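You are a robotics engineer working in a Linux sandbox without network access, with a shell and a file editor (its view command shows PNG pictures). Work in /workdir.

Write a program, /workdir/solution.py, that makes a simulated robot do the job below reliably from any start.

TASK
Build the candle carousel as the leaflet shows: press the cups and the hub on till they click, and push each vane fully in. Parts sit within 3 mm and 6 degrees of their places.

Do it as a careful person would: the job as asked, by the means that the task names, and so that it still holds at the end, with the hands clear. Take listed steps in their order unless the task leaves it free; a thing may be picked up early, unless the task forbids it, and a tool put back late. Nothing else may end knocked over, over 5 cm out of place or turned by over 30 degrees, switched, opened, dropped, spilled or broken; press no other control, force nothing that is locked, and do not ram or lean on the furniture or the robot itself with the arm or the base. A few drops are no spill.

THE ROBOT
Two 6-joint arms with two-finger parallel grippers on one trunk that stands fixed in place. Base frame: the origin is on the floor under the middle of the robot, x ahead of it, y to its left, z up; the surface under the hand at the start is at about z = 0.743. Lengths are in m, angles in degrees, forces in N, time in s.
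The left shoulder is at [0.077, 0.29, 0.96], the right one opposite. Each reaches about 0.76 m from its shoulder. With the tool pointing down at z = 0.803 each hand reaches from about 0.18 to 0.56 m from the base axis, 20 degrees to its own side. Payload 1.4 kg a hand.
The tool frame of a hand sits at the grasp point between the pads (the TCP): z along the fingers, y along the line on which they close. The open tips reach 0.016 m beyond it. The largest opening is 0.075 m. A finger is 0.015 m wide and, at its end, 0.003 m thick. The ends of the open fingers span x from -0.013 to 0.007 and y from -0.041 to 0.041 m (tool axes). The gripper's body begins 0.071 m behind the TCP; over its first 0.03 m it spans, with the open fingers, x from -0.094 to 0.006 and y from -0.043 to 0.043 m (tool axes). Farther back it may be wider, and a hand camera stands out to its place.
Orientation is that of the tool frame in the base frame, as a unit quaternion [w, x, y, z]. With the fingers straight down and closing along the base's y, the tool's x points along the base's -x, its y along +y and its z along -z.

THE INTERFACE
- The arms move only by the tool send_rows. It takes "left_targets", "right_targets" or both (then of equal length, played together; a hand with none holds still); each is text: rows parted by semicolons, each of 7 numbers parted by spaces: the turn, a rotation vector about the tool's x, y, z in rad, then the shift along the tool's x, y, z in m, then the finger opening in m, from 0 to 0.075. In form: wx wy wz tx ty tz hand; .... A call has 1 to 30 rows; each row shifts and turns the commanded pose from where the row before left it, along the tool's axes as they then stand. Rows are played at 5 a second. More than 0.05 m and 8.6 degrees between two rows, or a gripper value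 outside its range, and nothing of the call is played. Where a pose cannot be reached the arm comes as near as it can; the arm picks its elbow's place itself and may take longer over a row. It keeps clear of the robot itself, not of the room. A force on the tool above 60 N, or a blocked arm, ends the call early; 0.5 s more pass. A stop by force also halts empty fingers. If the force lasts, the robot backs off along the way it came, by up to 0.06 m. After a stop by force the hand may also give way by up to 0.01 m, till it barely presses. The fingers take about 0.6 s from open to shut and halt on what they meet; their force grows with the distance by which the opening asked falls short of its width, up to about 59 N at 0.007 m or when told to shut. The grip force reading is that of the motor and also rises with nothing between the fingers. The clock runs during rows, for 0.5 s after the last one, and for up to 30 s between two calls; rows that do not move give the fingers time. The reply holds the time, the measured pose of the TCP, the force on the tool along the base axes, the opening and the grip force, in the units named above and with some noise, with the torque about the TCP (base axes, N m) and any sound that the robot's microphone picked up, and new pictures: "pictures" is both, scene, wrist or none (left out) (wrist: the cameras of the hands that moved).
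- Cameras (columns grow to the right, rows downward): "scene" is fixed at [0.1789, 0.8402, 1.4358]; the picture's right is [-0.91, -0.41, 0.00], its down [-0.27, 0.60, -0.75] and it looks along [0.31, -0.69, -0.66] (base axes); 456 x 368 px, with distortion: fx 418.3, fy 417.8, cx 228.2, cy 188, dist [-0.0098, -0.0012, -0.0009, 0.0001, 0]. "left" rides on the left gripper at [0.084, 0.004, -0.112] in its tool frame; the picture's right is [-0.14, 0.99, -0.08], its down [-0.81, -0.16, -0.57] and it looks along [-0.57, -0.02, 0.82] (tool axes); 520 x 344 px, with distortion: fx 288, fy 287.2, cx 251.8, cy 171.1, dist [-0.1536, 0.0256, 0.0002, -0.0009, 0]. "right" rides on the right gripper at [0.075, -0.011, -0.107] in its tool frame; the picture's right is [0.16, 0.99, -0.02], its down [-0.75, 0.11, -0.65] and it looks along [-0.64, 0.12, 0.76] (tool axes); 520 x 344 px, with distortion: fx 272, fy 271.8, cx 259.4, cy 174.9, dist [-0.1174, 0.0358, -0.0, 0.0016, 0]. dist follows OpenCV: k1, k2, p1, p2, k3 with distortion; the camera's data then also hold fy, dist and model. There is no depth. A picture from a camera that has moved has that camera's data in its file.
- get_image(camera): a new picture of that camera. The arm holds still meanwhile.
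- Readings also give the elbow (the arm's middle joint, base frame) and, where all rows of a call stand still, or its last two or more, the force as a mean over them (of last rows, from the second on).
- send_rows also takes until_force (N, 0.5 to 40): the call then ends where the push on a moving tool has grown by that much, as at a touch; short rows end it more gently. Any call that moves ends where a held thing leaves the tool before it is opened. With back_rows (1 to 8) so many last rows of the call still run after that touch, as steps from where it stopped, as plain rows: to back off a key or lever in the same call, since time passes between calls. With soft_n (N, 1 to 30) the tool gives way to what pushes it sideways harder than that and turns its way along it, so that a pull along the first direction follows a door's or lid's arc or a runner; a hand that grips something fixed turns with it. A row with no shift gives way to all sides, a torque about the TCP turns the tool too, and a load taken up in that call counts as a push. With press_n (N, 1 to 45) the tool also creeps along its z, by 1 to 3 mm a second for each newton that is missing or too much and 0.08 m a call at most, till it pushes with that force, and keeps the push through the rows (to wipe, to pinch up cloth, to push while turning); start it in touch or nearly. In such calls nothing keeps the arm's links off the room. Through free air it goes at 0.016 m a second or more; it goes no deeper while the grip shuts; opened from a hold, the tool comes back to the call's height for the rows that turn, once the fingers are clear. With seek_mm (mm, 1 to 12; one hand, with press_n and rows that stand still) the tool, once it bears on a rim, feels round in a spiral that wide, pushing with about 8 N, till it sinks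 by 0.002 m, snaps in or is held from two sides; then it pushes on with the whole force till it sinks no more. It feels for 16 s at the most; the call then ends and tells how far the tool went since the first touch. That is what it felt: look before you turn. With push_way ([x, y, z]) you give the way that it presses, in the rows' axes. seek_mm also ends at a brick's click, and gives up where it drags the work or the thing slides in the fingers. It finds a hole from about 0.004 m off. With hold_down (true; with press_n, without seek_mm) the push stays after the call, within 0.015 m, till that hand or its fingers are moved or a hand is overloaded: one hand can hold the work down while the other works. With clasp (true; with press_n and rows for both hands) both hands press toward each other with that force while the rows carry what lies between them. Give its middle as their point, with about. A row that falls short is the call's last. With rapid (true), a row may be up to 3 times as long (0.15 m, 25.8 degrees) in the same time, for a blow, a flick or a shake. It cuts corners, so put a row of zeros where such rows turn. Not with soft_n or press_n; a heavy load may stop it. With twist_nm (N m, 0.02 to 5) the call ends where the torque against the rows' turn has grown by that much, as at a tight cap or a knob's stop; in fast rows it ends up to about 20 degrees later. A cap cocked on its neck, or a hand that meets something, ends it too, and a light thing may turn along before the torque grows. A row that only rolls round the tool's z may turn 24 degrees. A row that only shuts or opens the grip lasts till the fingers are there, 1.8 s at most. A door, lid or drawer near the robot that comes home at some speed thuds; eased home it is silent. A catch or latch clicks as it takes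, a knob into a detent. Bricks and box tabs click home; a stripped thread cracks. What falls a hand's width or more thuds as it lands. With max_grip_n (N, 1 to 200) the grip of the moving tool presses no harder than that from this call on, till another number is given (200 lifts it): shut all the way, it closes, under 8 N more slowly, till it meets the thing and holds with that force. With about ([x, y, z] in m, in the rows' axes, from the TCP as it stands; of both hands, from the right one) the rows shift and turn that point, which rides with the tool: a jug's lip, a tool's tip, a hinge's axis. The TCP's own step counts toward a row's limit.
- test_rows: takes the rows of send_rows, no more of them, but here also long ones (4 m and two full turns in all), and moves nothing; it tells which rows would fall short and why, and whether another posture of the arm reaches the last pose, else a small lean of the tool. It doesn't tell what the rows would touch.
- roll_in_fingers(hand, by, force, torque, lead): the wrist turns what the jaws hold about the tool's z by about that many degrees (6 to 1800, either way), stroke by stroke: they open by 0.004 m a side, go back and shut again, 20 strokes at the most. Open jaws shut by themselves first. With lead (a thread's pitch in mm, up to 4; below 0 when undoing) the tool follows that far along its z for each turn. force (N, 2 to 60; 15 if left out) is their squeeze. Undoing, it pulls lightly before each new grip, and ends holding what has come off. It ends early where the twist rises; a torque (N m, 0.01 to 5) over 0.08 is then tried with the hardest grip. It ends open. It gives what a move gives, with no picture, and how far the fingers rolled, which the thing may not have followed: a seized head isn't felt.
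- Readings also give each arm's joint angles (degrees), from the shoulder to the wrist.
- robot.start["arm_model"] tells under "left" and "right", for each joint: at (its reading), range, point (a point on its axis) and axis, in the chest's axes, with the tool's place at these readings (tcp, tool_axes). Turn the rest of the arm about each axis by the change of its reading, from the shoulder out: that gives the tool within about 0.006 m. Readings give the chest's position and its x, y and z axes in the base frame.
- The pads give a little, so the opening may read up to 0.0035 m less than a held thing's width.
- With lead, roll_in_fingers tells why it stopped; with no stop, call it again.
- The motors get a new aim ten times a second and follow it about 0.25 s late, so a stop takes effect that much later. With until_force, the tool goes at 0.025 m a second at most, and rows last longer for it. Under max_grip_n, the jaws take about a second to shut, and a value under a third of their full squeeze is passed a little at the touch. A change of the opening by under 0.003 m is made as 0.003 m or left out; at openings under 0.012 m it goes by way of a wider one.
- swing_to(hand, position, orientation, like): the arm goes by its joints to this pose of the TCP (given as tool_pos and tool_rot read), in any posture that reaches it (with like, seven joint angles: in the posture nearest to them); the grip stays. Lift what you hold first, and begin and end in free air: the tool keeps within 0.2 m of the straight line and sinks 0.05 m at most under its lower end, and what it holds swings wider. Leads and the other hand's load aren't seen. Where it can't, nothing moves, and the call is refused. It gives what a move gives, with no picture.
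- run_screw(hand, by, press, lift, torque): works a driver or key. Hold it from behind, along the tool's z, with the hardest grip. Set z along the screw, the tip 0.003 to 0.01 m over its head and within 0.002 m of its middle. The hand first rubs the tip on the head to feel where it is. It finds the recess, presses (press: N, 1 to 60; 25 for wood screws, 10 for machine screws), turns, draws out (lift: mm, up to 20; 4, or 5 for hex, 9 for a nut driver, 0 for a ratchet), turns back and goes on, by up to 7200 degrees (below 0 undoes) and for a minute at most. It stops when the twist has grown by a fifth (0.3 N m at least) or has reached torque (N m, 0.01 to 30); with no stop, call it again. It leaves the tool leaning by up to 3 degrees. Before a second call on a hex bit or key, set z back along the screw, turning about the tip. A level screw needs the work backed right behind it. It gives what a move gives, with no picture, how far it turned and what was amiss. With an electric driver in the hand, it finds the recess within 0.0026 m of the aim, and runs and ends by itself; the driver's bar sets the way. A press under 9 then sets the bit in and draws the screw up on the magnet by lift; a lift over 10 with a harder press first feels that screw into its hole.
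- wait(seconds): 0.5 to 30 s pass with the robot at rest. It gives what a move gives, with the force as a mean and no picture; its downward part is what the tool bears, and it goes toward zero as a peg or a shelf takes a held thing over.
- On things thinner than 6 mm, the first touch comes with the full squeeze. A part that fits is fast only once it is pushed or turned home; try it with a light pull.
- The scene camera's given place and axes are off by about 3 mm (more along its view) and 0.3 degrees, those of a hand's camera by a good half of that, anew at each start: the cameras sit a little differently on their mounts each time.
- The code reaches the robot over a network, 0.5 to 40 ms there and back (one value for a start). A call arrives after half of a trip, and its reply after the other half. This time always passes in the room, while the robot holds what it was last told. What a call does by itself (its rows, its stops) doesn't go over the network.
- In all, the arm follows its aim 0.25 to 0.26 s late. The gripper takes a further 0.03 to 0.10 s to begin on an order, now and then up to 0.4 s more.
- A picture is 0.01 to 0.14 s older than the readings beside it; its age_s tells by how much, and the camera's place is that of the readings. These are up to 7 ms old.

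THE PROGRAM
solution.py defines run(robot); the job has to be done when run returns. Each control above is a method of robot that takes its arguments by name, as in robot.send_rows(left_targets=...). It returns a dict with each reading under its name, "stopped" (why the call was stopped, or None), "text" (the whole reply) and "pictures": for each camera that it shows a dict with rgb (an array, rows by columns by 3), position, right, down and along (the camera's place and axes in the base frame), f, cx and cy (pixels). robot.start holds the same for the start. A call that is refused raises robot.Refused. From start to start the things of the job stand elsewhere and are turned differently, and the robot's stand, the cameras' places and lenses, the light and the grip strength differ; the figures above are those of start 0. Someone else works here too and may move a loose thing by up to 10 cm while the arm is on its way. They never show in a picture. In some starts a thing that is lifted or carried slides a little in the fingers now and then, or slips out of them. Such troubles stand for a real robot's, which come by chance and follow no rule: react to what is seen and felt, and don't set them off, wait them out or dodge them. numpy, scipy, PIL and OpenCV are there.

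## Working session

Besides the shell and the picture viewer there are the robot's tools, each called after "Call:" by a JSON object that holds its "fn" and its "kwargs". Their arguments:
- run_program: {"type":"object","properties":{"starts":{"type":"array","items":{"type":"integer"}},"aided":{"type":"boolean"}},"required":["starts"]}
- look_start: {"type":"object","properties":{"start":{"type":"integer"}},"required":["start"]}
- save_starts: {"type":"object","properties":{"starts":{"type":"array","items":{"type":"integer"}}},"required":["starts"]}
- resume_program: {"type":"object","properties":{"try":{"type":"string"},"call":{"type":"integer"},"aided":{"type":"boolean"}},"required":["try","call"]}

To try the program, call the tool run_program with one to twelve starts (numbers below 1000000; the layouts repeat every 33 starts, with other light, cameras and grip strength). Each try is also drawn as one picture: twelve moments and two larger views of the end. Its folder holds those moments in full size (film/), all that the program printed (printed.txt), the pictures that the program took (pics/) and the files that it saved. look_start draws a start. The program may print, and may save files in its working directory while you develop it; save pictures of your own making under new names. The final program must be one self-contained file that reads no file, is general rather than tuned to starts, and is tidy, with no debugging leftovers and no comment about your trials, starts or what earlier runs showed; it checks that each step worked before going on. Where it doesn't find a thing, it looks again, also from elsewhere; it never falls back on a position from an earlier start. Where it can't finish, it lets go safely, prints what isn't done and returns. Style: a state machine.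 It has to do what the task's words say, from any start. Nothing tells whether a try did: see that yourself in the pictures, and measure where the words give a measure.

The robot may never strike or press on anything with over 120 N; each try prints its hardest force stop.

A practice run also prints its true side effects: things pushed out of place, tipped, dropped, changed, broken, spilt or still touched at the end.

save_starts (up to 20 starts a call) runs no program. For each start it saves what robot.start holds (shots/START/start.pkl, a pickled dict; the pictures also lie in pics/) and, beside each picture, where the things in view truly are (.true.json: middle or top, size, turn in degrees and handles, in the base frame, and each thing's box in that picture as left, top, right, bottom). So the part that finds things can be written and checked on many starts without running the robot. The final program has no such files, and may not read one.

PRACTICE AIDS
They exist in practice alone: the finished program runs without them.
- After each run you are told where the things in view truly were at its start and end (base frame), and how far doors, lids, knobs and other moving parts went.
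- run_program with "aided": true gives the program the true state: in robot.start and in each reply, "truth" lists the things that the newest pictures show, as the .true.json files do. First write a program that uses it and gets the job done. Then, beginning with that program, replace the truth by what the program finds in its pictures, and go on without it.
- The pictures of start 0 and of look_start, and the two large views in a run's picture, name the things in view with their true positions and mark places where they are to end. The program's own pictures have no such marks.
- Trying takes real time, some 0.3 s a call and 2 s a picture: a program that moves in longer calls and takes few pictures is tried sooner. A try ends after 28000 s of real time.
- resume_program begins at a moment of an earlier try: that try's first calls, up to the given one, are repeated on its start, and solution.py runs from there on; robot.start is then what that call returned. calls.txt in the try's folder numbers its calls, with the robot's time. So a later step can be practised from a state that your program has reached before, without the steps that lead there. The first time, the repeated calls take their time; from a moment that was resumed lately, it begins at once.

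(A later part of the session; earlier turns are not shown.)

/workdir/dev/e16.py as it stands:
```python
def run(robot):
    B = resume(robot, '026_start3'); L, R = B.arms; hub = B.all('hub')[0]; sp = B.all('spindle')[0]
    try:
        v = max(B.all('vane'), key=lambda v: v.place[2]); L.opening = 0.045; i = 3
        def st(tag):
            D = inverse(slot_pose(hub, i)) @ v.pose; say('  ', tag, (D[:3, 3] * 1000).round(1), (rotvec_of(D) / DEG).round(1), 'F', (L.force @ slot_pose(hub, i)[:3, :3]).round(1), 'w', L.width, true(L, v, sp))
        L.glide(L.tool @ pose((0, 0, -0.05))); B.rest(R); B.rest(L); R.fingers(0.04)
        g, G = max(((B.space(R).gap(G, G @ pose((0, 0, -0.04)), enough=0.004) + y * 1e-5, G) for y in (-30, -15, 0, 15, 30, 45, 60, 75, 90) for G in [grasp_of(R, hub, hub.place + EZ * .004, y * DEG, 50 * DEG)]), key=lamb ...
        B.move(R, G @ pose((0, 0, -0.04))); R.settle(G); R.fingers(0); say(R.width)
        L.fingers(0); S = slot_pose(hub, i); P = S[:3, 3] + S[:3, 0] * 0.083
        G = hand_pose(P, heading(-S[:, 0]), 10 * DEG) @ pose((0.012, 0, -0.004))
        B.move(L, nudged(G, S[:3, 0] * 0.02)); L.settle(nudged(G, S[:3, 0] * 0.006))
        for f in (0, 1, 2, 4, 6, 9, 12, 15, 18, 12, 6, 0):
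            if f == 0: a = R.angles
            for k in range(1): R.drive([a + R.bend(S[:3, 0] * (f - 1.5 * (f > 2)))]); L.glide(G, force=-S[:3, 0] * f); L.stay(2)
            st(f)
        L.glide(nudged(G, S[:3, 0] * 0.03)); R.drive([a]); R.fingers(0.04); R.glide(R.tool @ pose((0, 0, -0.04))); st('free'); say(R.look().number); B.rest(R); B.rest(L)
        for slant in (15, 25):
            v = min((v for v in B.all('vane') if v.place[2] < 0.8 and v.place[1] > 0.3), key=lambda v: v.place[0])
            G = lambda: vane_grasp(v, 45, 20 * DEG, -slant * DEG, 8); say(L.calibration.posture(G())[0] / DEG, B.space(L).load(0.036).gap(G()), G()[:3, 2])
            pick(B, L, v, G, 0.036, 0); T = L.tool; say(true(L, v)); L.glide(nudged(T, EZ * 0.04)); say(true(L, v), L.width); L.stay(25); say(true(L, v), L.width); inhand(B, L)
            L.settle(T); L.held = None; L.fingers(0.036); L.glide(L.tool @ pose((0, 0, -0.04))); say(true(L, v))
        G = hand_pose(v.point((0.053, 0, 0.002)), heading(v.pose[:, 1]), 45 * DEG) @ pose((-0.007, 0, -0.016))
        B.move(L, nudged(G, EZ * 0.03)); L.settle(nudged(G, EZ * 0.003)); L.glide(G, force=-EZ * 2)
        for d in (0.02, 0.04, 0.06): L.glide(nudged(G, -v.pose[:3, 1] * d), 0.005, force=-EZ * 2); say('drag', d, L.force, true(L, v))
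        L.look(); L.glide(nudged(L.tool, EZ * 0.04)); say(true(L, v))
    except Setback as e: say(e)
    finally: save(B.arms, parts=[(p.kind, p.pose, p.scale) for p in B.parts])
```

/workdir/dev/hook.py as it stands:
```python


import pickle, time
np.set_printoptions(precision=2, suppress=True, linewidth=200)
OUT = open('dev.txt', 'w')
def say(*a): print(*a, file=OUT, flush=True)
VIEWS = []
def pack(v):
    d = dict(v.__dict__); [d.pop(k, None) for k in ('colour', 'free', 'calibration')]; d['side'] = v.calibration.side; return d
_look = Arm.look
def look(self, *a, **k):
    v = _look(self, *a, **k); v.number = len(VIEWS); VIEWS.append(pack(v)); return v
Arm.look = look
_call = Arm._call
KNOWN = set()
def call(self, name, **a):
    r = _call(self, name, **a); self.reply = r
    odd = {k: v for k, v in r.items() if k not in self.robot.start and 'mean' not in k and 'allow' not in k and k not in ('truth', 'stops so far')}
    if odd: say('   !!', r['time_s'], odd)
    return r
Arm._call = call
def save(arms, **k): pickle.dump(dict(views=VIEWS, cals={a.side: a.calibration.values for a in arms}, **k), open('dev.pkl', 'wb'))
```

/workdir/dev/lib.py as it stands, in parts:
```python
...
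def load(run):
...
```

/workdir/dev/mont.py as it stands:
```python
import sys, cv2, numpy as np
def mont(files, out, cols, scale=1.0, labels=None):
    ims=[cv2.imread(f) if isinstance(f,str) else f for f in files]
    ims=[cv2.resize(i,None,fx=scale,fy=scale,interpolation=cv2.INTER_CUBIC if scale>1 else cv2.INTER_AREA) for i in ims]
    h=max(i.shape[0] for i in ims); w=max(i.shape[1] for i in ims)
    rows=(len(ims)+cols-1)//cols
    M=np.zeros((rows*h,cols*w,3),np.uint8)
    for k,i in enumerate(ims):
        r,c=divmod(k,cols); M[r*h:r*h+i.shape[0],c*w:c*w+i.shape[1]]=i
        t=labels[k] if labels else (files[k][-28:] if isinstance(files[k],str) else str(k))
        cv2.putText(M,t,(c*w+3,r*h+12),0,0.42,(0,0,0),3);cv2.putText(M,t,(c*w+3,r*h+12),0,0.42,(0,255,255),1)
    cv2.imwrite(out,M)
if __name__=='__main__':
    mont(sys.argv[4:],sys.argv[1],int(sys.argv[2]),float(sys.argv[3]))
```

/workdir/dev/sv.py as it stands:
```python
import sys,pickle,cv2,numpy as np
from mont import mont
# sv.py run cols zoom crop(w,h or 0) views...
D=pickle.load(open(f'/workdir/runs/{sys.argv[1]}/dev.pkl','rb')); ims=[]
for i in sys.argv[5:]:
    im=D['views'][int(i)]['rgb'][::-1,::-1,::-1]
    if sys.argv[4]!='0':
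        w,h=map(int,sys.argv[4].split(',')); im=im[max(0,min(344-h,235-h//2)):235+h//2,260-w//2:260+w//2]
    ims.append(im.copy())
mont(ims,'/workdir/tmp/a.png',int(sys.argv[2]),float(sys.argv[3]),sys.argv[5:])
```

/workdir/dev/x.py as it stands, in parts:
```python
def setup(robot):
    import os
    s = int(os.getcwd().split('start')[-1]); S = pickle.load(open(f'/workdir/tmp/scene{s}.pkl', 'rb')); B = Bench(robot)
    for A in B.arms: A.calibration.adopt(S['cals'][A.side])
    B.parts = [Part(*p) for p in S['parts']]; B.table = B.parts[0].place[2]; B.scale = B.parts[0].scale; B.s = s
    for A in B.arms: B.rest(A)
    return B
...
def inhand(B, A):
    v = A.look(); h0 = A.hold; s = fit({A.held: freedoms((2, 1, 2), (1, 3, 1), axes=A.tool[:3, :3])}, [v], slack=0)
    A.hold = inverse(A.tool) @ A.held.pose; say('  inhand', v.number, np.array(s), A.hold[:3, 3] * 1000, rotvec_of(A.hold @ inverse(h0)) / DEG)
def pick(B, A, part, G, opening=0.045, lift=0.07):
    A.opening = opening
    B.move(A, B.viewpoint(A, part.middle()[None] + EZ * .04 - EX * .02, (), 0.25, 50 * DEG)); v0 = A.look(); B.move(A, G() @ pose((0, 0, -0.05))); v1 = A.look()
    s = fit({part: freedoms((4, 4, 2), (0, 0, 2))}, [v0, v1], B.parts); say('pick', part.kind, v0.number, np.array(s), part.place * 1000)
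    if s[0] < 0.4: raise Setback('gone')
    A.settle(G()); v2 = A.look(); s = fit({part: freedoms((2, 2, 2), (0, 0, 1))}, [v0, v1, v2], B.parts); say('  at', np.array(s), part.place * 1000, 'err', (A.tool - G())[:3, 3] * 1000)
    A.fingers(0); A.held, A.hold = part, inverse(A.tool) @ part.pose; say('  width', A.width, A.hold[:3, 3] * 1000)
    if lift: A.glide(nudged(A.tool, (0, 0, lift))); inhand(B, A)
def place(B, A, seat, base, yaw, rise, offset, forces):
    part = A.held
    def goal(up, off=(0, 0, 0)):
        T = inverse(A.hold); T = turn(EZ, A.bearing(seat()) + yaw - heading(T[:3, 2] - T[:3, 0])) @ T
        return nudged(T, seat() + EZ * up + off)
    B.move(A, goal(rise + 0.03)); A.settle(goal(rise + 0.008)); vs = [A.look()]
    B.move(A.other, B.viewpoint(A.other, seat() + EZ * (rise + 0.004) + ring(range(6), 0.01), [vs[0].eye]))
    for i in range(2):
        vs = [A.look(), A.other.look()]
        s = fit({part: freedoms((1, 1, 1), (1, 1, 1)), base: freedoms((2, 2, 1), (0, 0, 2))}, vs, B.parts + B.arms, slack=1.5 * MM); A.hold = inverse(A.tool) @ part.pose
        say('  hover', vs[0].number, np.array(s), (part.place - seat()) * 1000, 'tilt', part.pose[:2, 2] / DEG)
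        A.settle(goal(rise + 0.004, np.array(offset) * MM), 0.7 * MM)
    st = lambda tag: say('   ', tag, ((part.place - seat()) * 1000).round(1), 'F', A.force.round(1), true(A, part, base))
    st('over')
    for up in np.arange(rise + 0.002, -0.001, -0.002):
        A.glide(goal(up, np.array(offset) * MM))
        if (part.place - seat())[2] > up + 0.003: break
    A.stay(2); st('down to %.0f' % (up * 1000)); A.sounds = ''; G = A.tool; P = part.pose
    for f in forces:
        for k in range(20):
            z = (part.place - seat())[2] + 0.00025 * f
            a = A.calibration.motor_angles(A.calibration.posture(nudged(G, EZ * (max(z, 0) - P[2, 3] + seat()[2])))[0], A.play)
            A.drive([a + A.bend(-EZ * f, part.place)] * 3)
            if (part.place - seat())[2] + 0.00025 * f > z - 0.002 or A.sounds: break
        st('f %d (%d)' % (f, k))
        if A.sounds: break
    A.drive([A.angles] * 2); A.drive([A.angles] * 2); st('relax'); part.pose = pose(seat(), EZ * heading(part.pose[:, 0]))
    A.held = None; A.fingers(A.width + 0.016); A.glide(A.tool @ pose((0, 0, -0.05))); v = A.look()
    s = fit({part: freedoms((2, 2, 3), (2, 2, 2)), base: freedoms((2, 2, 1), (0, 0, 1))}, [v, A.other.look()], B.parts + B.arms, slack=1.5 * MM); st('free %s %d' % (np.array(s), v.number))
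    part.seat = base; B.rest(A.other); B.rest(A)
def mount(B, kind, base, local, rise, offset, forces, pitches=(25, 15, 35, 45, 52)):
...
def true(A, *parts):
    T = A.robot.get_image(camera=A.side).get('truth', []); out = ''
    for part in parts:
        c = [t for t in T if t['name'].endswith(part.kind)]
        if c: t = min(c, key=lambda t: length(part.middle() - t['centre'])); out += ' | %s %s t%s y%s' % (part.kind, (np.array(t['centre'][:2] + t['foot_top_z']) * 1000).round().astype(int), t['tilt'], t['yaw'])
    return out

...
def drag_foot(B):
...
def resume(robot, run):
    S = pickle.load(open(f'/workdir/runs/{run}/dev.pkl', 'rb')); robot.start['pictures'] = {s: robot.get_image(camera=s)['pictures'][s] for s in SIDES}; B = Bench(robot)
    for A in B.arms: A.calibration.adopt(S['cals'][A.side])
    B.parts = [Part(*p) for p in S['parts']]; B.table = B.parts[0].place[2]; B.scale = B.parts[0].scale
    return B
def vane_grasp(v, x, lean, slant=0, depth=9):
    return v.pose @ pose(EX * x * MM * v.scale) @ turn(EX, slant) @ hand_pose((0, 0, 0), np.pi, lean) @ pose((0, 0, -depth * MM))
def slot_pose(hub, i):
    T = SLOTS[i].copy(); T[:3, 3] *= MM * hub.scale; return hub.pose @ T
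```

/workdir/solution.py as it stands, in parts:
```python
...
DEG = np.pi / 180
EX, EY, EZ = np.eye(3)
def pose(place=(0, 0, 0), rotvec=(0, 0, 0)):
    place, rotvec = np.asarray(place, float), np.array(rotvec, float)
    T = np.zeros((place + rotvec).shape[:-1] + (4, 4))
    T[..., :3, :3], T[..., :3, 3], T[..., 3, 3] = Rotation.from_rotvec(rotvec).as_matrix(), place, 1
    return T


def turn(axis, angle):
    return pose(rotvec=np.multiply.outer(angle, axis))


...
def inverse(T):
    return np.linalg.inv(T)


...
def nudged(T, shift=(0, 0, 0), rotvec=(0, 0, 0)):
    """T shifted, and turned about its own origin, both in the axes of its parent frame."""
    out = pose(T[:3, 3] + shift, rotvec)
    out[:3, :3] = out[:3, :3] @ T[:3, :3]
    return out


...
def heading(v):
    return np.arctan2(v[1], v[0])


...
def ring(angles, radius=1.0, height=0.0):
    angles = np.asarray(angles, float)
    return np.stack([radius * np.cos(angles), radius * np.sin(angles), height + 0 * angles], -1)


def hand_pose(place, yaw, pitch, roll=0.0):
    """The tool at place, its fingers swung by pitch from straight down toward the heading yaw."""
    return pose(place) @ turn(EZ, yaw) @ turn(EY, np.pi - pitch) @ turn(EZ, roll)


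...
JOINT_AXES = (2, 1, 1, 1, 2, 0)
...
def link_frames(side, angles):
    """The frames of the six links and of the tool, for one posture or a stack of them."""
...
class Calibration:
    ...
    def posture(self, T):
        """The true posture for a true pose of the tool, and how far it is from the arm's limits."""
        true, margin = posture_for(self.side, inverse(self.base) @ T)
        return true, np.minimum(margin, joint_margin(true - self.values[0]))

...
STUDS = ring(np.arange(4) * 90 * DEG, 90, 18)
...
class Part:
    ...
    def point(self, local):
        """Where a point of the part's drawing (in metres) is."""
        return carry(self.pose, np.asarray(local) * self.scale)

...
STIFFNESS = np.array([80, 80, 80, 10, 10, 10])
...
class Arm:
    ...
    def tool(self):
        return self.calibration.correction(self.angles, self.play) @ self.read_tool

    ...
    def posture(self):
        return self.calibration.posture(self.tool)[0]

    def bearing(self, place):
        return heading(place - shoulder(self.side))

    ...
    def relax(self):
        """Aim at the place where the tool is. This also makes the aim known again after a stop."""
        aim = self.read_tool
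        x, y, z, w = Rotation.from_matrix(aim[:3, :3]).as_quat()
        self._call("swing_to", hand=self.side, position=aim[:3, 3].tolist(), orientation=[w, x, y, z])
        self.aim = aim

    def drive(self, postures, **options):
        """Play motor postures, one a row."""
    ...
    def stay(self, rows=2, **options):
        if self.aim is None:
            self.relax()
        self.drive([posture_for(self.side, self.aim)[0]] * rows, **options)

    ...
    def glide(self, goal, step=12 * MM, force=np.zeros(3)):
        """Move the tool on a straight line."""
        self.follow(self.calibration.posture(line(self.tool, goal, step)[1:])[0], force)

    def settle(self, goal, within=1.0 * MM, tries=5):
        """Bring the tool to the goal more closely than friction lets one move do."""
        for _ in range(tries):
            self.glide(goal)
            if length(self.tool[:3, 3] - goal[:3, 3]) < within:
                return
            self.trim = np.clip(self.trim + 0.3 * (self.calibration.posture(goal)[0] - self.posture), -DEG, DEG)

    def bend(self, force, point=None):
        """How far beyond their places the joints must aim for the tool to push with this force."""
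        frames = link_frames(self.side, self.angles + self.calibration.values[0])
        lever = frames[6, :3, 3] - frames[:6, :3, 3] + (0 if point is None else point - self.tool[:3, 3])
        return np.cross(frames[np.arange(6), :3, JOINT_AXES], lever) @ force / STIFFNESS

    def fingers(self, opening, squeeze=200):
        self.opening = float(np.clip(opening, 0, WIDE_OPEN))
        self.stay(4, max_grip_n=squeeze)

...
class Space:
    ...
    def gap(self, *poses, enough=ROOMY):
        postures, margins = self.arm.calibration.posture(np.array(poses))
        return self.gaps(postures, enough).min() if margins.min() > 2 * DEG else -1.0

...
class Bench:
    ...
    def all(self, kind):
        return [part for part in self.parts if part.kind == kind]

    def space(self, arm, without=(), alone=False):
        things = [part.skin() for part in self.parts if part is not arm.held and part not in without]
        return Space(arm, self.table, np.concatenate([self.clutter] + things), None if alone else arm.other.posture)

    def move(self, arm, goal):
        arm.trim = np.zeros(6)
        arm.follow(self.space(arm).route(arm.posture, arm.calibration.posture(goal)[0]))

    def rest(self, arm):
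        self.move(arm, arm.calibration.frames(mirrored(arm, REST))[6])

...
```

```bash
cd /workdir && cat runs/027*/dev.txt | cut -c1-200
```

```text
0.00445
0.022
   0 [-19.5   0.3  -2.5] [ 0.  -0.5 -1.9] F [ 3.5 -1.6  0.3] w 0.0  | vane [ 383    0  967 1001] t35 y172.0 | spindle [452  -9 771 987] t0 y24.0
   1 [-19.5   0.3  -2.5] [ 0.  -0.5 -1.9] F [ 3.7 -1.3  0.7] w 0.0  | vane [ 383    0  967 1001] t35 y173.0 | spindle [452  -9 771 987] t0 y24.0
   2 [-19.5   0.3  -2.5] [ 0.  -0.5 -1.9] F [3.  0.8 0.7] w 0.0  | vane [ 383   -1  967 1001] t35 y173.0 | spindle [452  -9 771 987] t0 y24.0
   4 [-19.5   0.3  -2.5] [ 0.  -0.5 -1.9] F [3.4 2.3 0.7] w 0.0  | vane [ 383   -1  967 1001] t35 y173.0 | spindle [452 -10 771 987] t0 y24.0
   6 [-19.5   0.3  -2.5] [ 0.  -0.5 -1.9] F [6.4 1.1 0.6] w 0.0  | vane [ 383   -1  967 1001] t35 y173.0 | spindle [452 -10 771 987] t0 y24.0
   !! 315.8 {'left hand out of reach, approached as far as the arm can': 'row 1 (row 1: the arm would meet the other arm; short by 0.006 m and 1.0 degrees)'}
left hand out of reach, approached as far as the arm can
```

```bash
cd /workdir && python - <<'E'
s=open('dev/e16.py').read()
a=s.index("        g, G = max("); b=s.index("        for slant in")
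s=s[:a]+'''        G = hand_pose(hub.place - EZ * 0.06, R.bearing(hub.place) + 35 * DEG, 88 * DEG) @ pose((0.003, 0, -0.006)); say(B.space(R).gap(G))
        B.move(R, G @ pose((0, 0, -0.04))); R.settle(G); R.fingers(0); say(R.width)
        L.fingers(0.03); S = slot_pose(hub, i); G = vane_grasp(v, 80, 90 * DEG) @ turn(EZ, 90 * DEG); say(B.space(L).gap(G), L.calibration.posture(G)[0] / DEG)
        B.move(L, nudged(G, S[:3, 0] * 0.04)); L.settle(G); L.fingers(0); a = R.angles; b = L.angles
        try:
          for f in (0, 2, 4, 6, 8, 10, 12, 14, 16, 18, 20, 16, 12, 8, 4, 0):
            R.drive([a + R.bend(S[:3, 0] * f, S[:3, 3])]); L.drive([b + L.bend(-S[:3, 0] * f)] * 2)
            st(f)
        except Setback as e: say(e); L.relax(); R.relax()
        L.fingers(0.03); L.glide(nudged(G, S[:3, 0] * 0.04)); R.fingers(0.04); R.glide(R.tool @ pose((0, 0, -0.04))); st('free'); say(R.look().number); B.rest(R); B.rest(L)
'''+s[b:]
open('dev/e16.py','w').write(s)
E
cat src/*.py dev/hook.py dev/x.py dev/e16.py > solution.py; cd dev; cat > q.py <<'E'
from lib import *
V,D=load('026_start3'); P=[Part(*p) for p in D['parts']]; v=max((p for p in P if p.kind=='vane'),key=lambda p:p.place[2]); hub=[p for p in P if p.kind=='hub'][0]
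exec(open('x.py').read())
for lean in (90,):
  for r in (90,-90):
    for sw in (0,-30,30):
      G=vane_grasp(v,80,lean*DEG)@turn(EZ,r*DEG)@turn(EY,sw*DEG)
      print(r,sw,D['calibrations']['left'].posture(G)[0]/DEG, D['calibrations']['left'].posture(nudged(G,v.pose[:3,0]*.04))[0]/DEG)
G = hand_pose(hub.place - EZ * 0.06, 72 * DEG, 88 * DEG); print(D['calibrations']['right'].posture(G)[0]/DEG)
E
python q.py
```

```text
90 0 [-68.94  19.28  48.77 -68.07  60.65  54.71] [-75.38  16.53  53.07 -69.62  67.09  54.71]
90 -30 [ -61.24   33.79   62.97 -115.6    26.44   67.12] [ -68.71   33.81   67.84 -121.93   33.48   70.  ]
90 30 [-67.85  27.67   3.12  42.45  72.44 -14.  ] [-72.98  27.94   1.97  59.78  73.21 -31.2 ]
-90 0 [ -61.4    25.46   64.39  -89.86   53.1  -125.3 ] [ -68.86   23.78   69.53  -93.33   60.57 -125.29]
-90 -30 [-68.97  17.43  28.66  30.6   72.73 162.4 ] [-75.4   19.03  26.08  52.56  73.05 140.46]
-90 30 [ -44.7    47.77   63.09 -127.97   10.69 -118.25] [ -50.78   50.15   69.52 -137.21   16.5  -116.39]
[ 20.51  37.31  34.71 -68.22  51.79  -2.06]
```

Call:
{"fn": "resume_program", "kwargs": {"try": "026_start3", "call": 324, "aided": true}}

```text
start 3: the program ran to its end; ended at 371 s after 79 calls; force stops 0; side effects: none; picture: runs/028_start3/film.png
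truly, at the start (base frame, m): carousel foot middle [0.467, -0.024, 0.785], turned -101.0 degrees; carousel spindle middle [0.48, -0.278, 0.854], turned -10.0 degrees; little fir middle [0.305, -0.05, 0.779], turned 60.0 degrees; little fir middle [0.424, 0.41, 0.779], turned 21.0 degrees; little fir middle [0.628, -0.111, 0.779], turned 84.0 degrees; red candle middle [0.365, 0.368, 0.782], turned -97.0 degrees; red candle middle [0.284, -0.151, 0.782], turned 40.0 degrees; red candle middle [0.343, -0.364, 0.782], turned -18.0 degrees; red candle middle [0.273, 0.055, 0.782], turned -17.0 degrees; fan vane middle [0.475, 0.307, 0.762], turned -90.0 degrees; fan vane middle [0.54, 0.306, 0.762], turned -90.0 degrees; fan vane middle [0.606, 0.306, 0.762], turned -90.0 degrees; fan vane middle [0.474, 0.173, 0.762], turned -90.0 degrees; fan vane middle [0.539, 0.173, 0.762], turned -90.0 degrees; fan vane middle [0.605, 0.172, 0.762], turned -90.0 degrees; candle cup middle [0.338, -0.427, 0.761], turned 179.0 degrees
truly, at the end (base frame, m): carousel foot middle [0.452, -0.01, 0.785], turned -99.0 degrees; carousel spindle middle [0.452, -0.01, 0.879], turned 25.0 degrees; little fir middle [0.305, -0.05, 0.779], turned 60.0 degrees; little fir middle [0.628, -0.111, 0.779], turned 84.0 degrees; red candle middle [0.284, -0.151, 0.782], turned 40.0 degrees; red candle middle [0.343, -0.364, 0.782], turned -18.0 degrees; red candle middle [0.273, 0.055, 0.782], turned -17.0 degrees; fan vane middle [0.54, 0.306, 0.762], turned -90.0 degrees; fan vane middle [0.606, 0.306, 0.762], turned -90.0 degrees; fan vane middle [0.474, 0.173, 0.762], turned -90.0 degrees; fan vane middle [0.539, 0.173, 0.762], turned -90.0 degrees; fan vane middle [0.605, 0.172, 0.762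], turned -90.0 degrees; candle cup middle [0.338, -0.427, 0.761], turned 179.0 degrees; candle cup middle [0.264, -0.498, 0.761], turned 126.0 degrees; candle cup middle [0.392, -0.389, 0.761], turned -26.0 degrees; candle cup middle [0.297, -0.258, 0.761], turned 174.0 degrees
```

```bash
cd /workdir && cat runs/028*/dev.txt | cut -c1-200
```

```text
0.006665972144723637
0.018
0.012392947649168656 [-68.94  19.28  48.77 -68.07  60.65  54.71]
   0 [-19.5   0.3  -2.5] [ 0.  -0.5 -1.9] F [0.2 0.3 0.8] w 0.0034  | vane [ 385   -1  970 1001] t36 y172.0 | spindle [453 -10 770 988] t1 y24.0
   2 [-19.5   0.3  -2.5] [ 0.  -0.5 -1.9] F [ 1.3 -0.3  0.7] w 0.0034  | vane [ 385   -1  970 1001] t36 y172.0 | spindle [453 -10 770 988] t1 y24.0
   4 [-19.5   0.3  -2.5] [ 0.  -0.5 -1.9] F [ 3.2 -0.4  1.6] w 0.0034  | vane [ 385   -1  970 1001] t36 y172.0 | spindle [453 -10 770 988] t1 y24.0
   6 [-19.5   0.3  -2.5] [ 0.  -0.5 -1.9] F [ 4.9  0.2 -0.3] w 0.0034  | vane [ 385   -1  970 1001] t36 y172.0 | spindle [453 -10 770 988] t1 y24.0
   8 [-19.5   0.3  -2.5] [ 0.  -0.5 -1.9] F [ 6.1  0.2 -0.7] w 0.0034  | vane [ 385   -1  970 1001] t35 y172.0 | spindle [453 -10 770 988] t1 y24.0
   10 [-19.5   0.3  -2.5] [ 0.  -0.5 -1.9] F [8.2 0.2 0.7] w 0.0034  | vane [ 385   -1  970 1001] t35 y172.0 | spindle [453 -10 770 988] t1 y25.0
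   12 [-19.5   0.3  -2.5] [ 0.  -0.5 -1.9] F [ 9.  -0.7  0.4] w 0.0034  | vane [ 385   -1  970 1001] t35 y172.0 | spindle [453 -10 770 988] t1 y25.0
   14 [-19.5   0.3  -2.5] [ 0.  -0.5 -1.9] F [11.9  0.1  1.5] w 0.0034  | vane [ 385   -1  970 1001] t35 y172.0 | spindle [453 -10 770 988] t1 y25.0
   16 [-19.5   0.3  -2.5] [ 0.  -0.5 -1.9] F [14.5 -0.7  0.3] w 0.0034  | vane [ 385   -1  970 1001] t35 y172.0 | spindle [453 -10 770 988] t1 y25.0
   18 [-19.5   0.3  -2.5] [ 0.  -0.5 -1.9] F [17.   0.4  1.5] w 0.0034  | vane [ 385   -1  970 1001] t35 y173.0 | spindle [453  -9 770 988] t1 y25.0
   20 [-19.5   0.3  -2.5] [ 0.  -0.5 -1.9] F [18.6 -0.4  0.5] w 0.0034  | vane [ 385   -1  970 1001] t35 y173.0 | spindle [453  -9 770 988] t1 y25.0
   16 [-19.5   0.3  -2.5] [ 0.  -0.5 -1.9] F [14.   1.  -1.4] w 0.0034  | vane [ 385   -1  970 1001] t35 y172.0 | spindle [453 -10 770 988] t1 y25.0
   12 [-19.5   0.3  -2.5] [ 0.  -0.5 -1.9] F [11.4 -3.1 -0.5] w 0.0034  | vane [ 385   -1  970 1001] t35 y172.0 | spindle [453  -9 770 988] t1 y25.0
   8 [-19.5   0.3  -2.5] [ 0.  -0.5 -1.9] F [ 7.5 -0.3  0.5] w 0.0034  | vane [ 385   -1  971 1001] t36 y172.0 | spindle [453 -10 770 988] t1 y25.0
   4 [-19.5   0.3  -2.5] [ 0.  -0.5 -1.9] F [3.7 0.4 0.6] w 0.0034  | vane [ 385   -1  971 1001] t36 y172.0 | spindle [453 -10 770 988] t1 y25.0
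   0 [-19.5   0.3  -2.5] [ 0.  -0.5 -1.9] F [ 0.8 -0.5  0.6] w 0.0034  | vane [ 385   -1  971 1001] t36 y172.0 | spindle [453 -10 770 988] t1 y25.0
   free [-19.5   0.3  -2.5] [ 0.  -0.5 -1.9] F [-2.1  0.  -1.6] w 0.0304  | vane [ 383   -2  967 1001] t35 y173.0 | spindle [452 -10 771 987] t0 y25.0
0
[ -0.46  86.18 -76.24  96.4   19.91 -90.39] -1.0 [-0.24  0.34 -0.91]
   !! 370.8 {'left hand out of reach, approached as far as the arm can': 'row 18 (row 18: joint 4 at its end (1 is at the shoulder); short by 0.006 m and 4.0 degrees)'}
left hand out of reach, approached as far as the arm can
```

```bash
cd /workdir
cat > dev/e17.py <<'E'
def run(robot):
    B = resume(robot, '025_start3'); L, R = B.arms
    try:
        for slant in (15, 25, 35):
            v = min((v for v in B.all('vane') if v.place[2] < 0.8 and v.place[1] > 0.3), key=lambda v: v.place[0])
            G = lambda: vane_grasp(v, 45, 20 * DEG, slant * DEG, 8 - slant / 15); say(L.calibration.posture(G())[0] / DEG, B.space(L).load(0.036).gap(G()), G()[:3, 2])
            pick(B, L, v, G, 0.036, 0); T = L.tool; say(true(L, v)); L.glide(nudged(T, EZ * 0.04)); say(true(L, v), L.width); L.stay(25); say(true(L, v), L.width); inhand(B, L)
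            L.settle(T); L.held = None; L.fingers(0.036); L.glide(L.tool @ pose((0, 0, -0.04))); say(true(L, v))
        v = max((v for v in B.all('vane') if v.place[2] < 0.8 and v.place[1] > 0.3), key=lambda v: v.place[0])
        G = hand_pose(v.point((0.056, 0, 0.002)), heading(v.pose[:, 1]), 45 * DEG) @ pose((-0.007, 0, -0.016))
        B.move(L, nudged(G, EZ * 0.03)); L.settle(nudged(G, EZ * 0.003)); L.glide(G, force=-EZ * 2)
        for d in (0.02, 0.04): L.glide(nudged(G, -v.pose[:3, 1] * d), 0.005, force=-EZ * 2); say('drag', d, L.force, true(L, v))
        say(L.look().number); L.glide(nudged(L.tool, EZ * 0.04)); say(true(L, v)); say(L.look().number)
        say([t for t in L.robot.get_image(camera='left')['truth'] if 'rest' in t['name']])
    except Setback as e: say(e)
    finally: save(B.arms, parts=[(p.kind, p.pose, p.scale) for p in B.parts])
E
cat src/*.py dev/hook.py dev/x.py dev/e17.py > solution.py
```

```text
(no output)
```

Call:
{"fn": "resume_program", "kwargs": {"try": "025_start3", "call": 197, "aided": true}}

```text
start 3: the program ran to its end; ended at 237 s after 38 calls; force stops 0; side effects: none; picture: runs/029_start3/film.png
truly, at the start (base frame, m): carousel foot middle [0.467, -0.024, 0.785], turned -101.0 degrees; carousel spindle middle [0.48, -0.278, 0.854], turned -10.0 degrees; little fir middle [0.305, -0.05, 0.779], turned 60.0 degrees; little fir middle [0.424, 0.41, 0.779], turned 21.0 degrees; little fir middle [0.628, -0.111, 0.779], turned 84.0 degrees; red candle middle [0.365, 0.368, 0.782], turned -97.0 degrees; red candle middle [0.284, -0.151, 0.782], turned 40.0 degrees; red candle middle [0.343, -0.364, 0.782], turned -18.0 degrees; red candle middle [0.273, 0.055, 0.782], turned -17.0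 degrees; fan vane middle [0.475, 0.307, 0.762], turned -90.0 degrees; fan vane middle [0.54, 0.306, 0.762], turned -90.0 degrees; fan vane middle [0.606, 0.306, 0.762], turned -90.0 degrees; fan vane middle [0.474, 0.173, 0.762], turned -90.0 degrees; fan vane middle [0.539, 0.173, 0.762], turned -90.0 degrees; fan vane middle [0.605, 0.172, 0.762], turned -90.0 degrees; candle cup middle [0.338, -0.427, 0.761], turned 179.0 degrees
truly, at the end (base frame, m): carousel foot middle [0.451, -0.009, 0.785], turned -99.0 degrees; carousel spindle middle [0.451, -0.009, 0.879], turned 24.0 degrees; little fir middle [0.305, -0.05, 0.779], turned 60.0 degrees; little fir middle [0.424, 0.41, 0.779], turned 21.0 degrees; little fir middle [0.628, -0.111, 0.779], turned 84.0 degrees; red candle middle [0.365, 0.368, 0.782], turned -97.0 degrees; red candle middle [0.284, -0.151, 0.782], turned 40.0 degrees; red candle middle [0.343, -0.364, 0.782], turned -18.0 degrees; red candle middle [0.273, 0.055, 0.782], turned -17.0 degrees; fan vane middle [0.468, 0.307, 0.762], turned -101.0 degrees; fan vane middle [0.54, 0.306, 0.762], turned -90.0 degrees; fan vane middle [0.606, 0.306, 0.762], turned -90.0 degrees; fan vane middle [0.474, 0.173, 0.762], turned -90.0 degrees; fan vane middle [0.605, 0.172, 0.762], turned -90.0 degrees; candle cup middle [0.338, -0.427, 0.761], turned 179.0 degrees; candle cup middle [0.264, -0.498, 0.761], turned 126.0 degrees
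```

```bash
cd /workdir && cat runs/029*/dev.txt | cut -c1-300
```

```text
[ -0.58  36.29  21.38  18.72  20.14 -90.54] -0.0018569132995010502 [ 0.24  0.34 -0.91]
pick vane 0 [0.87] [475.42 360.96 761.8 ]
  at [0.82] [475.38 361.32 761.78] err [-2.9  -2.28  4.65]
  width 0.0276 [-44.83  -1.86  28.55]
 | vane [472 307 760 764] t0 y-89.0
 | vane [472 307 754 818] t77 y-93.0 0.0031
 | vane [472 307 754 818] t77 y-93.0 0.0031
  inhand 3 [0.04] [-43.5   -1.91  29.25] [-0.14  1.01 -0.49]
 | vane [468 307 760 764] t0 y-101.0
[  0.03  29.86  33.12   2.05  19.75 -90.71] 0.003232235162331131 [ 0.41  0.34 -0.84]
pick vane 4 [0.14] [479.1  357.43 778.76]
gone
```

```bash
cd /workdir && sed -i 's/for slant in (15, 25, 35):/for slant in ():/; s/^        v = max((v for/        L.opening = 0.036; v = max((v for/' dev/e17.py && cat src/*.py dev/hook.py dev/x.py dev/e17.py > solution.py
```

```text
(no output)
```

Call:
{"fn": "resume_program", "kwargs": {"try": "025_start3", "call": 197, "aided": true}}

```text
start 3: the program ran to its end; ended at 209 s after 19 calls; force stops 0; side effects: none; picture: runs/030_start3/film.png
truly, at the start (base frame, m): carousel foot middle [0.467, -0.024, 0.785], turned -101.0 degrees; carousel spindle middle [0.48, -0.278, 0.854], turned -10.0 degrees; little fir middle [0.305, -0.05, 0.779], turned 60.0 degrees; little fir middle [0.424, 0.41, 0.779], turned 21.0 degrees; little fir middle [0.628, -0.111, 0.779], turned 84.0 degrees; red candle middle [0.365, 0.368, 0.782], turned -97.0 degrees; red candle middle [0.284, -0.151, 0.782], turned 40.0 degrees; red candle middle [0.343, -0.364, 0.782], turned -18.0 degrees; red candle middle [0.273, 0.055, 0.782], turned -17.0 degrees; fan vane middle [0.475, 0.307, 0.762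], turned -90.0 degrees; fan vane middle [0.54, 0.306, 0.762], turned -90.0 degrees; fan vane middle [0.606, 0.306, 0.762], turned -90.0 degrees; fan vane middle [0.474, 0.173, 0.762], turned -90.0 degrees; fan vane middle [0.539, 0.173, 0.762], turned -90.0 degrees; fan vane middle [0.605, 0.172, 0.762], turned -90.0 degrees; candle cup middle [0.338, -0.427, 0.761], turned 179.0 degrees
truly, at the end (base frame, m): carousel foot middle [0.451, -0.009, 0.785], turned -99.0 degrees; carousel spindle middle [0.451, -0.009, 0.879], turned 24.0 degrees; little fir middle [0.305, -0.05, 0.779], turned 60.0 degrees; little fir middle [0.628, -0.111, 0.779], turned 84.0 degrees; red candle middle [0.284, -0.151, 0.782], turned 40.0 degrees; red candle middle [0.343, -0.364, 0.782], turned -18.0 degrees; red candle middle [0.273, 0.055, 0.782], turned -17.0 degrees; fan vane middle [0.475, 0.307, 0.762], turned -90.0 degrees; fan vane middle [0.537, 0.306, 0.762], turned -91.0 degrees; fan vane middle [0.601, 0.306, 0.762], turned -92.0 degrees; fan vane middle [0.474, 0.173, 0.762], turned -90.0 degrees; fan vane middle [0.539, 0.173, 0.762], turned -90.0 degrees; fan vane middle [0.605, 0.172, 0.762], turned -90.0 degrees; candle cup middle [0.338, -0.427, 0.761], turned 179.0 degrees; candle cup middle [0.264, -0.498, 0.761], turned 126.0 degrees; candle cup middle [0.392, -0.389, 0.761], turned -26.0 degrees
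```

```bash
cd /workdir && cat runs/030*/dev.txt | cut -c1-300
```

```text
drag 0.02 [4.1 1.2 0.4]  | vane [603 306 760 764] t0 y-91.0
drag 0.04 [ 3.1  0.4 -0.2]  | vane [601 306 760 764] t0 y-92.0
0
 | vane [601 306 760 764] t0 y-92.0
1
[]
```

```bash
cd /workdir && python dev/sv.py 030_start3 2 1.6 0 0 1; grep -l "ribbed" shots/*/pics/*.true.json | head -3
```

```text
(no output)
```

View /workdir/tmp/a.png

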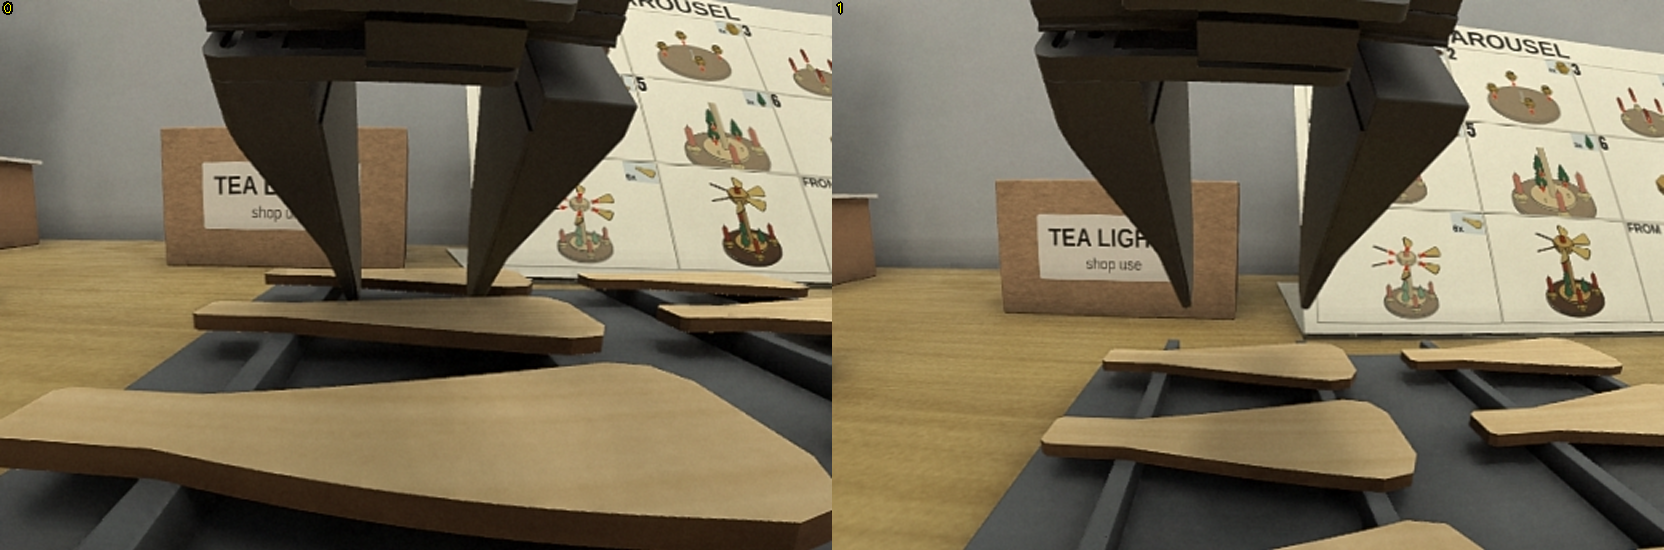

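```bash
cd /workdir && sed -i 's/force=-EZ \* 2/force=-EZ * 6/g' dev/e17.py && sed -i 's/for d in (0.02, 0.04)/for d in (0, 0.01, 0.02, 0.03)/' dev/e17.py && cat src/*.py dev/hook.py dev/x.py dev/e17.py > solution.py
```

```text
(no output)
```

Call:
{"fn": "resume_program", "kwargs": {"try": "025_start3", "call": 197, "aided": true}}

```text
start 3: the program ran to its end; ended at 209 s after 21 calls; force stops 0; side effects: none; picture: runs/031_start3/film.png
truly, at the start (base frame, m): carousel foot middle [0.467, -0.024, 0.785], turned -101.0 degrees; carousel spindle middle [0.48, -0.278, 0.854], turned -10.0 degrees; little fir middle [0.305, -0.05, 0.779], turned 60.0 degrees; little fir middle [0.424, 0.41, 0.779], turned 21.0 degrees; little fir middle [0.628, -0.111, 0.779], turned 84.0 degrees; red candle middle [0.365, 0.368, 0.782], turned -97.0 degrees; red candle middle [0.284, -0.151, 0.782], turned 40.0 degrees; red candle middle [0.343, -0.364, 0.782], turned -18.0 degrees; red candle middle [0.273, 0.055, 0.782], turned -17.0 degrees; fan vane middle [0.475, 0.307, 0.762], turned -90.0 degrees; fan vane middle [0.54, 0.306, 0.762], turned -90.0 degrees; fan vane middle [0.606, 0.306, 0.762], turned -90.0 degrees; fan vane middle [0.474, 0.173, 0.762], turned -90.0 degrees; fan vane middle [0.539, 0.173, 0.762], turned -90.0 degrees; fan vane middle [0.605, 0.172, 0.762], turned -90.0 degrees; candle cup middle [0.338, -0.427, 0.761], turned 179.0 degrees
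truly, at the end (base frame, m): carousel foot middle [0.451, -0.009, 0.785], turned -99.0 degrees; carousel spindle middle [0.451, -0.009, 0.879], turned 24.0 degrees; little fir middle [0.305, -0.05, 0.779], turned 60.0 degrees; little fir middle [0.628, -0.111, 0.779], turned 84.0 degrees; red candle middle [0.284, -0.151, 0.782], turned 40.0 degrees; red candle middle [0.343, -0.364, 0.782], turned -18.0 degrees; red candle middle [0.273, 0.055, 0.782], turned -17.0 degrees; fan vane middle [0.475, 0.307, 0.762], turned -90.0 degrees; fan vane middle [0.539, 0.306, 0.762], turned -90.0 degrees; fan vane middle [0.604, 0.306, 0.762], turned -90.0 degrees; fan vane middle [0.539, 0.173, 0.762], turned -90.0 degrees; fan vane middle [0.605, 0.172, 0.762], turned -90.0 degrees; candle cup middle [0.338, -0.427, 0.761], turned 179.0 degrees; candle cup middle [0.264, -0.498, 0.761], turned 126.0 degrees; candle cup middle [0.392, -0.389, 0.761], turned -26.0 degrees; candle cup middle [0.297, -0.258, 0.761], turned 174.0 degrees
```

```bash
cd /workdir && cat runs/031*/dev.txt | cut -c1-300
```

```text
drag 0 [-0.7 -0.6  6.6]  | vane [606 306 760 764] t0 y-90.0
drag 0.01 [4.6 0.1 3.2]  | vane [605 306 760 764] t0 y-90.0
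drag 0.02 [ 6.8 -0.9  2.5]  | vane [604 306 760 764] t0 y-91.0
drag 0.03 [-3.8 -1.   3.6]  | vane [604 306 760 764] t0 y-90.0
0
 | vane [604 306 760 764] t0 y-90.0
1
[]
```

```bash
cd /workdir
python - <<'E'
s=open('dev/x.py').read()
s=s.replace("""    for f in forces:
        for k in range(20):""","""    for f in forces:
        if f == 'loosen':
            A.drive([A.angles] * 2); A.drive([A.angles] * 2); A.fingers(A.width + 0.005); A.glide(nudged(A.tool, -EZ * 0.002)); G = A.tool; P = part.pose; st('loose'); continue
        if f == 'poke':
            A.drive([A.angles] * 2); A.drive([A.angles] * 2); A.held = None; A.fingers(A.width + 0.008); A.glide(nudged(A.tool, EZ * 0.025)); A.fingers(0); st('free')
            G = hand_pose(seat() + EZ * 0.022, heading(A.tool[:3, 2] - A.tool[:3, 0]), 15 * DEG) @ pose((0.001, 0, -0.016)); A.settle(nudged(G, EZ * 0.016)); A.glide(G, 0.003); G = A.tool; P = part.pose
            A.held, A.hold = part, inverse(A.tool) @ part.pose; continue
        if f == 'wiggle': wig = 0.3; continue
        for k in range(20):""")
s=s.replace("            A.drive([a + A.bend(-EZ * f, part.place)] * 3)\n","""            A.drive([a + A.bend(-EZ * f, part.place)] * 3)
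            if wig and not A.sounds: A.drive(a + A.bend(-EZ * f, part.place) + np.r_[ring(np.arange(10) * 0.8, wig), [[0, 0, 0]] * 2] @ link_frames(A.side, A.posture)[np.arange(6), :3, JOINT_AXES].T / STIFFNESS)
""")
s=s.replace("    part = A.held\n","    part = A.held; wig = 0\n")
open('dev/x.py','w').write(s)
E
cat > dev/e18.py <<'E'
def run(robot):
    B = setup(robot); foot = B.parts[0]; ramp = (12, 15, 18, 21, 24, 27, 30, 33, 36, 39, 42)
    try:
        drag_foot(B)
        for n, stud in enumerate(STUDS):
            m = ((), ('loosen',), ('wiggle',), ('poke',))[(n + B.s) % 4]; say('METHOD', m)
            try: mount(B, 'cup', foot, stud, 7, (0, 0, 0), (5, 9) + m + ramp, (20, 15, 25, 35))
            except Setback as e:
                say(e)
                for A in B.arms:
                    if A.held: A.relax(); A.held.seat = foot; A.held = None; A.fingers(0.04); A.glide(nudged(A.tool, EZ * 0.06))
                for A in B.arms: B.rest(A)
    except Setback as e: say(e)
    finally: save(B.arms, parts=[(p.kind, p.pose, p.scale) for p in B.parts])
E
cat src/*.py dev/hook.py dev/x.py dev/e18.py > solution.py
```

```text
(no output)
```

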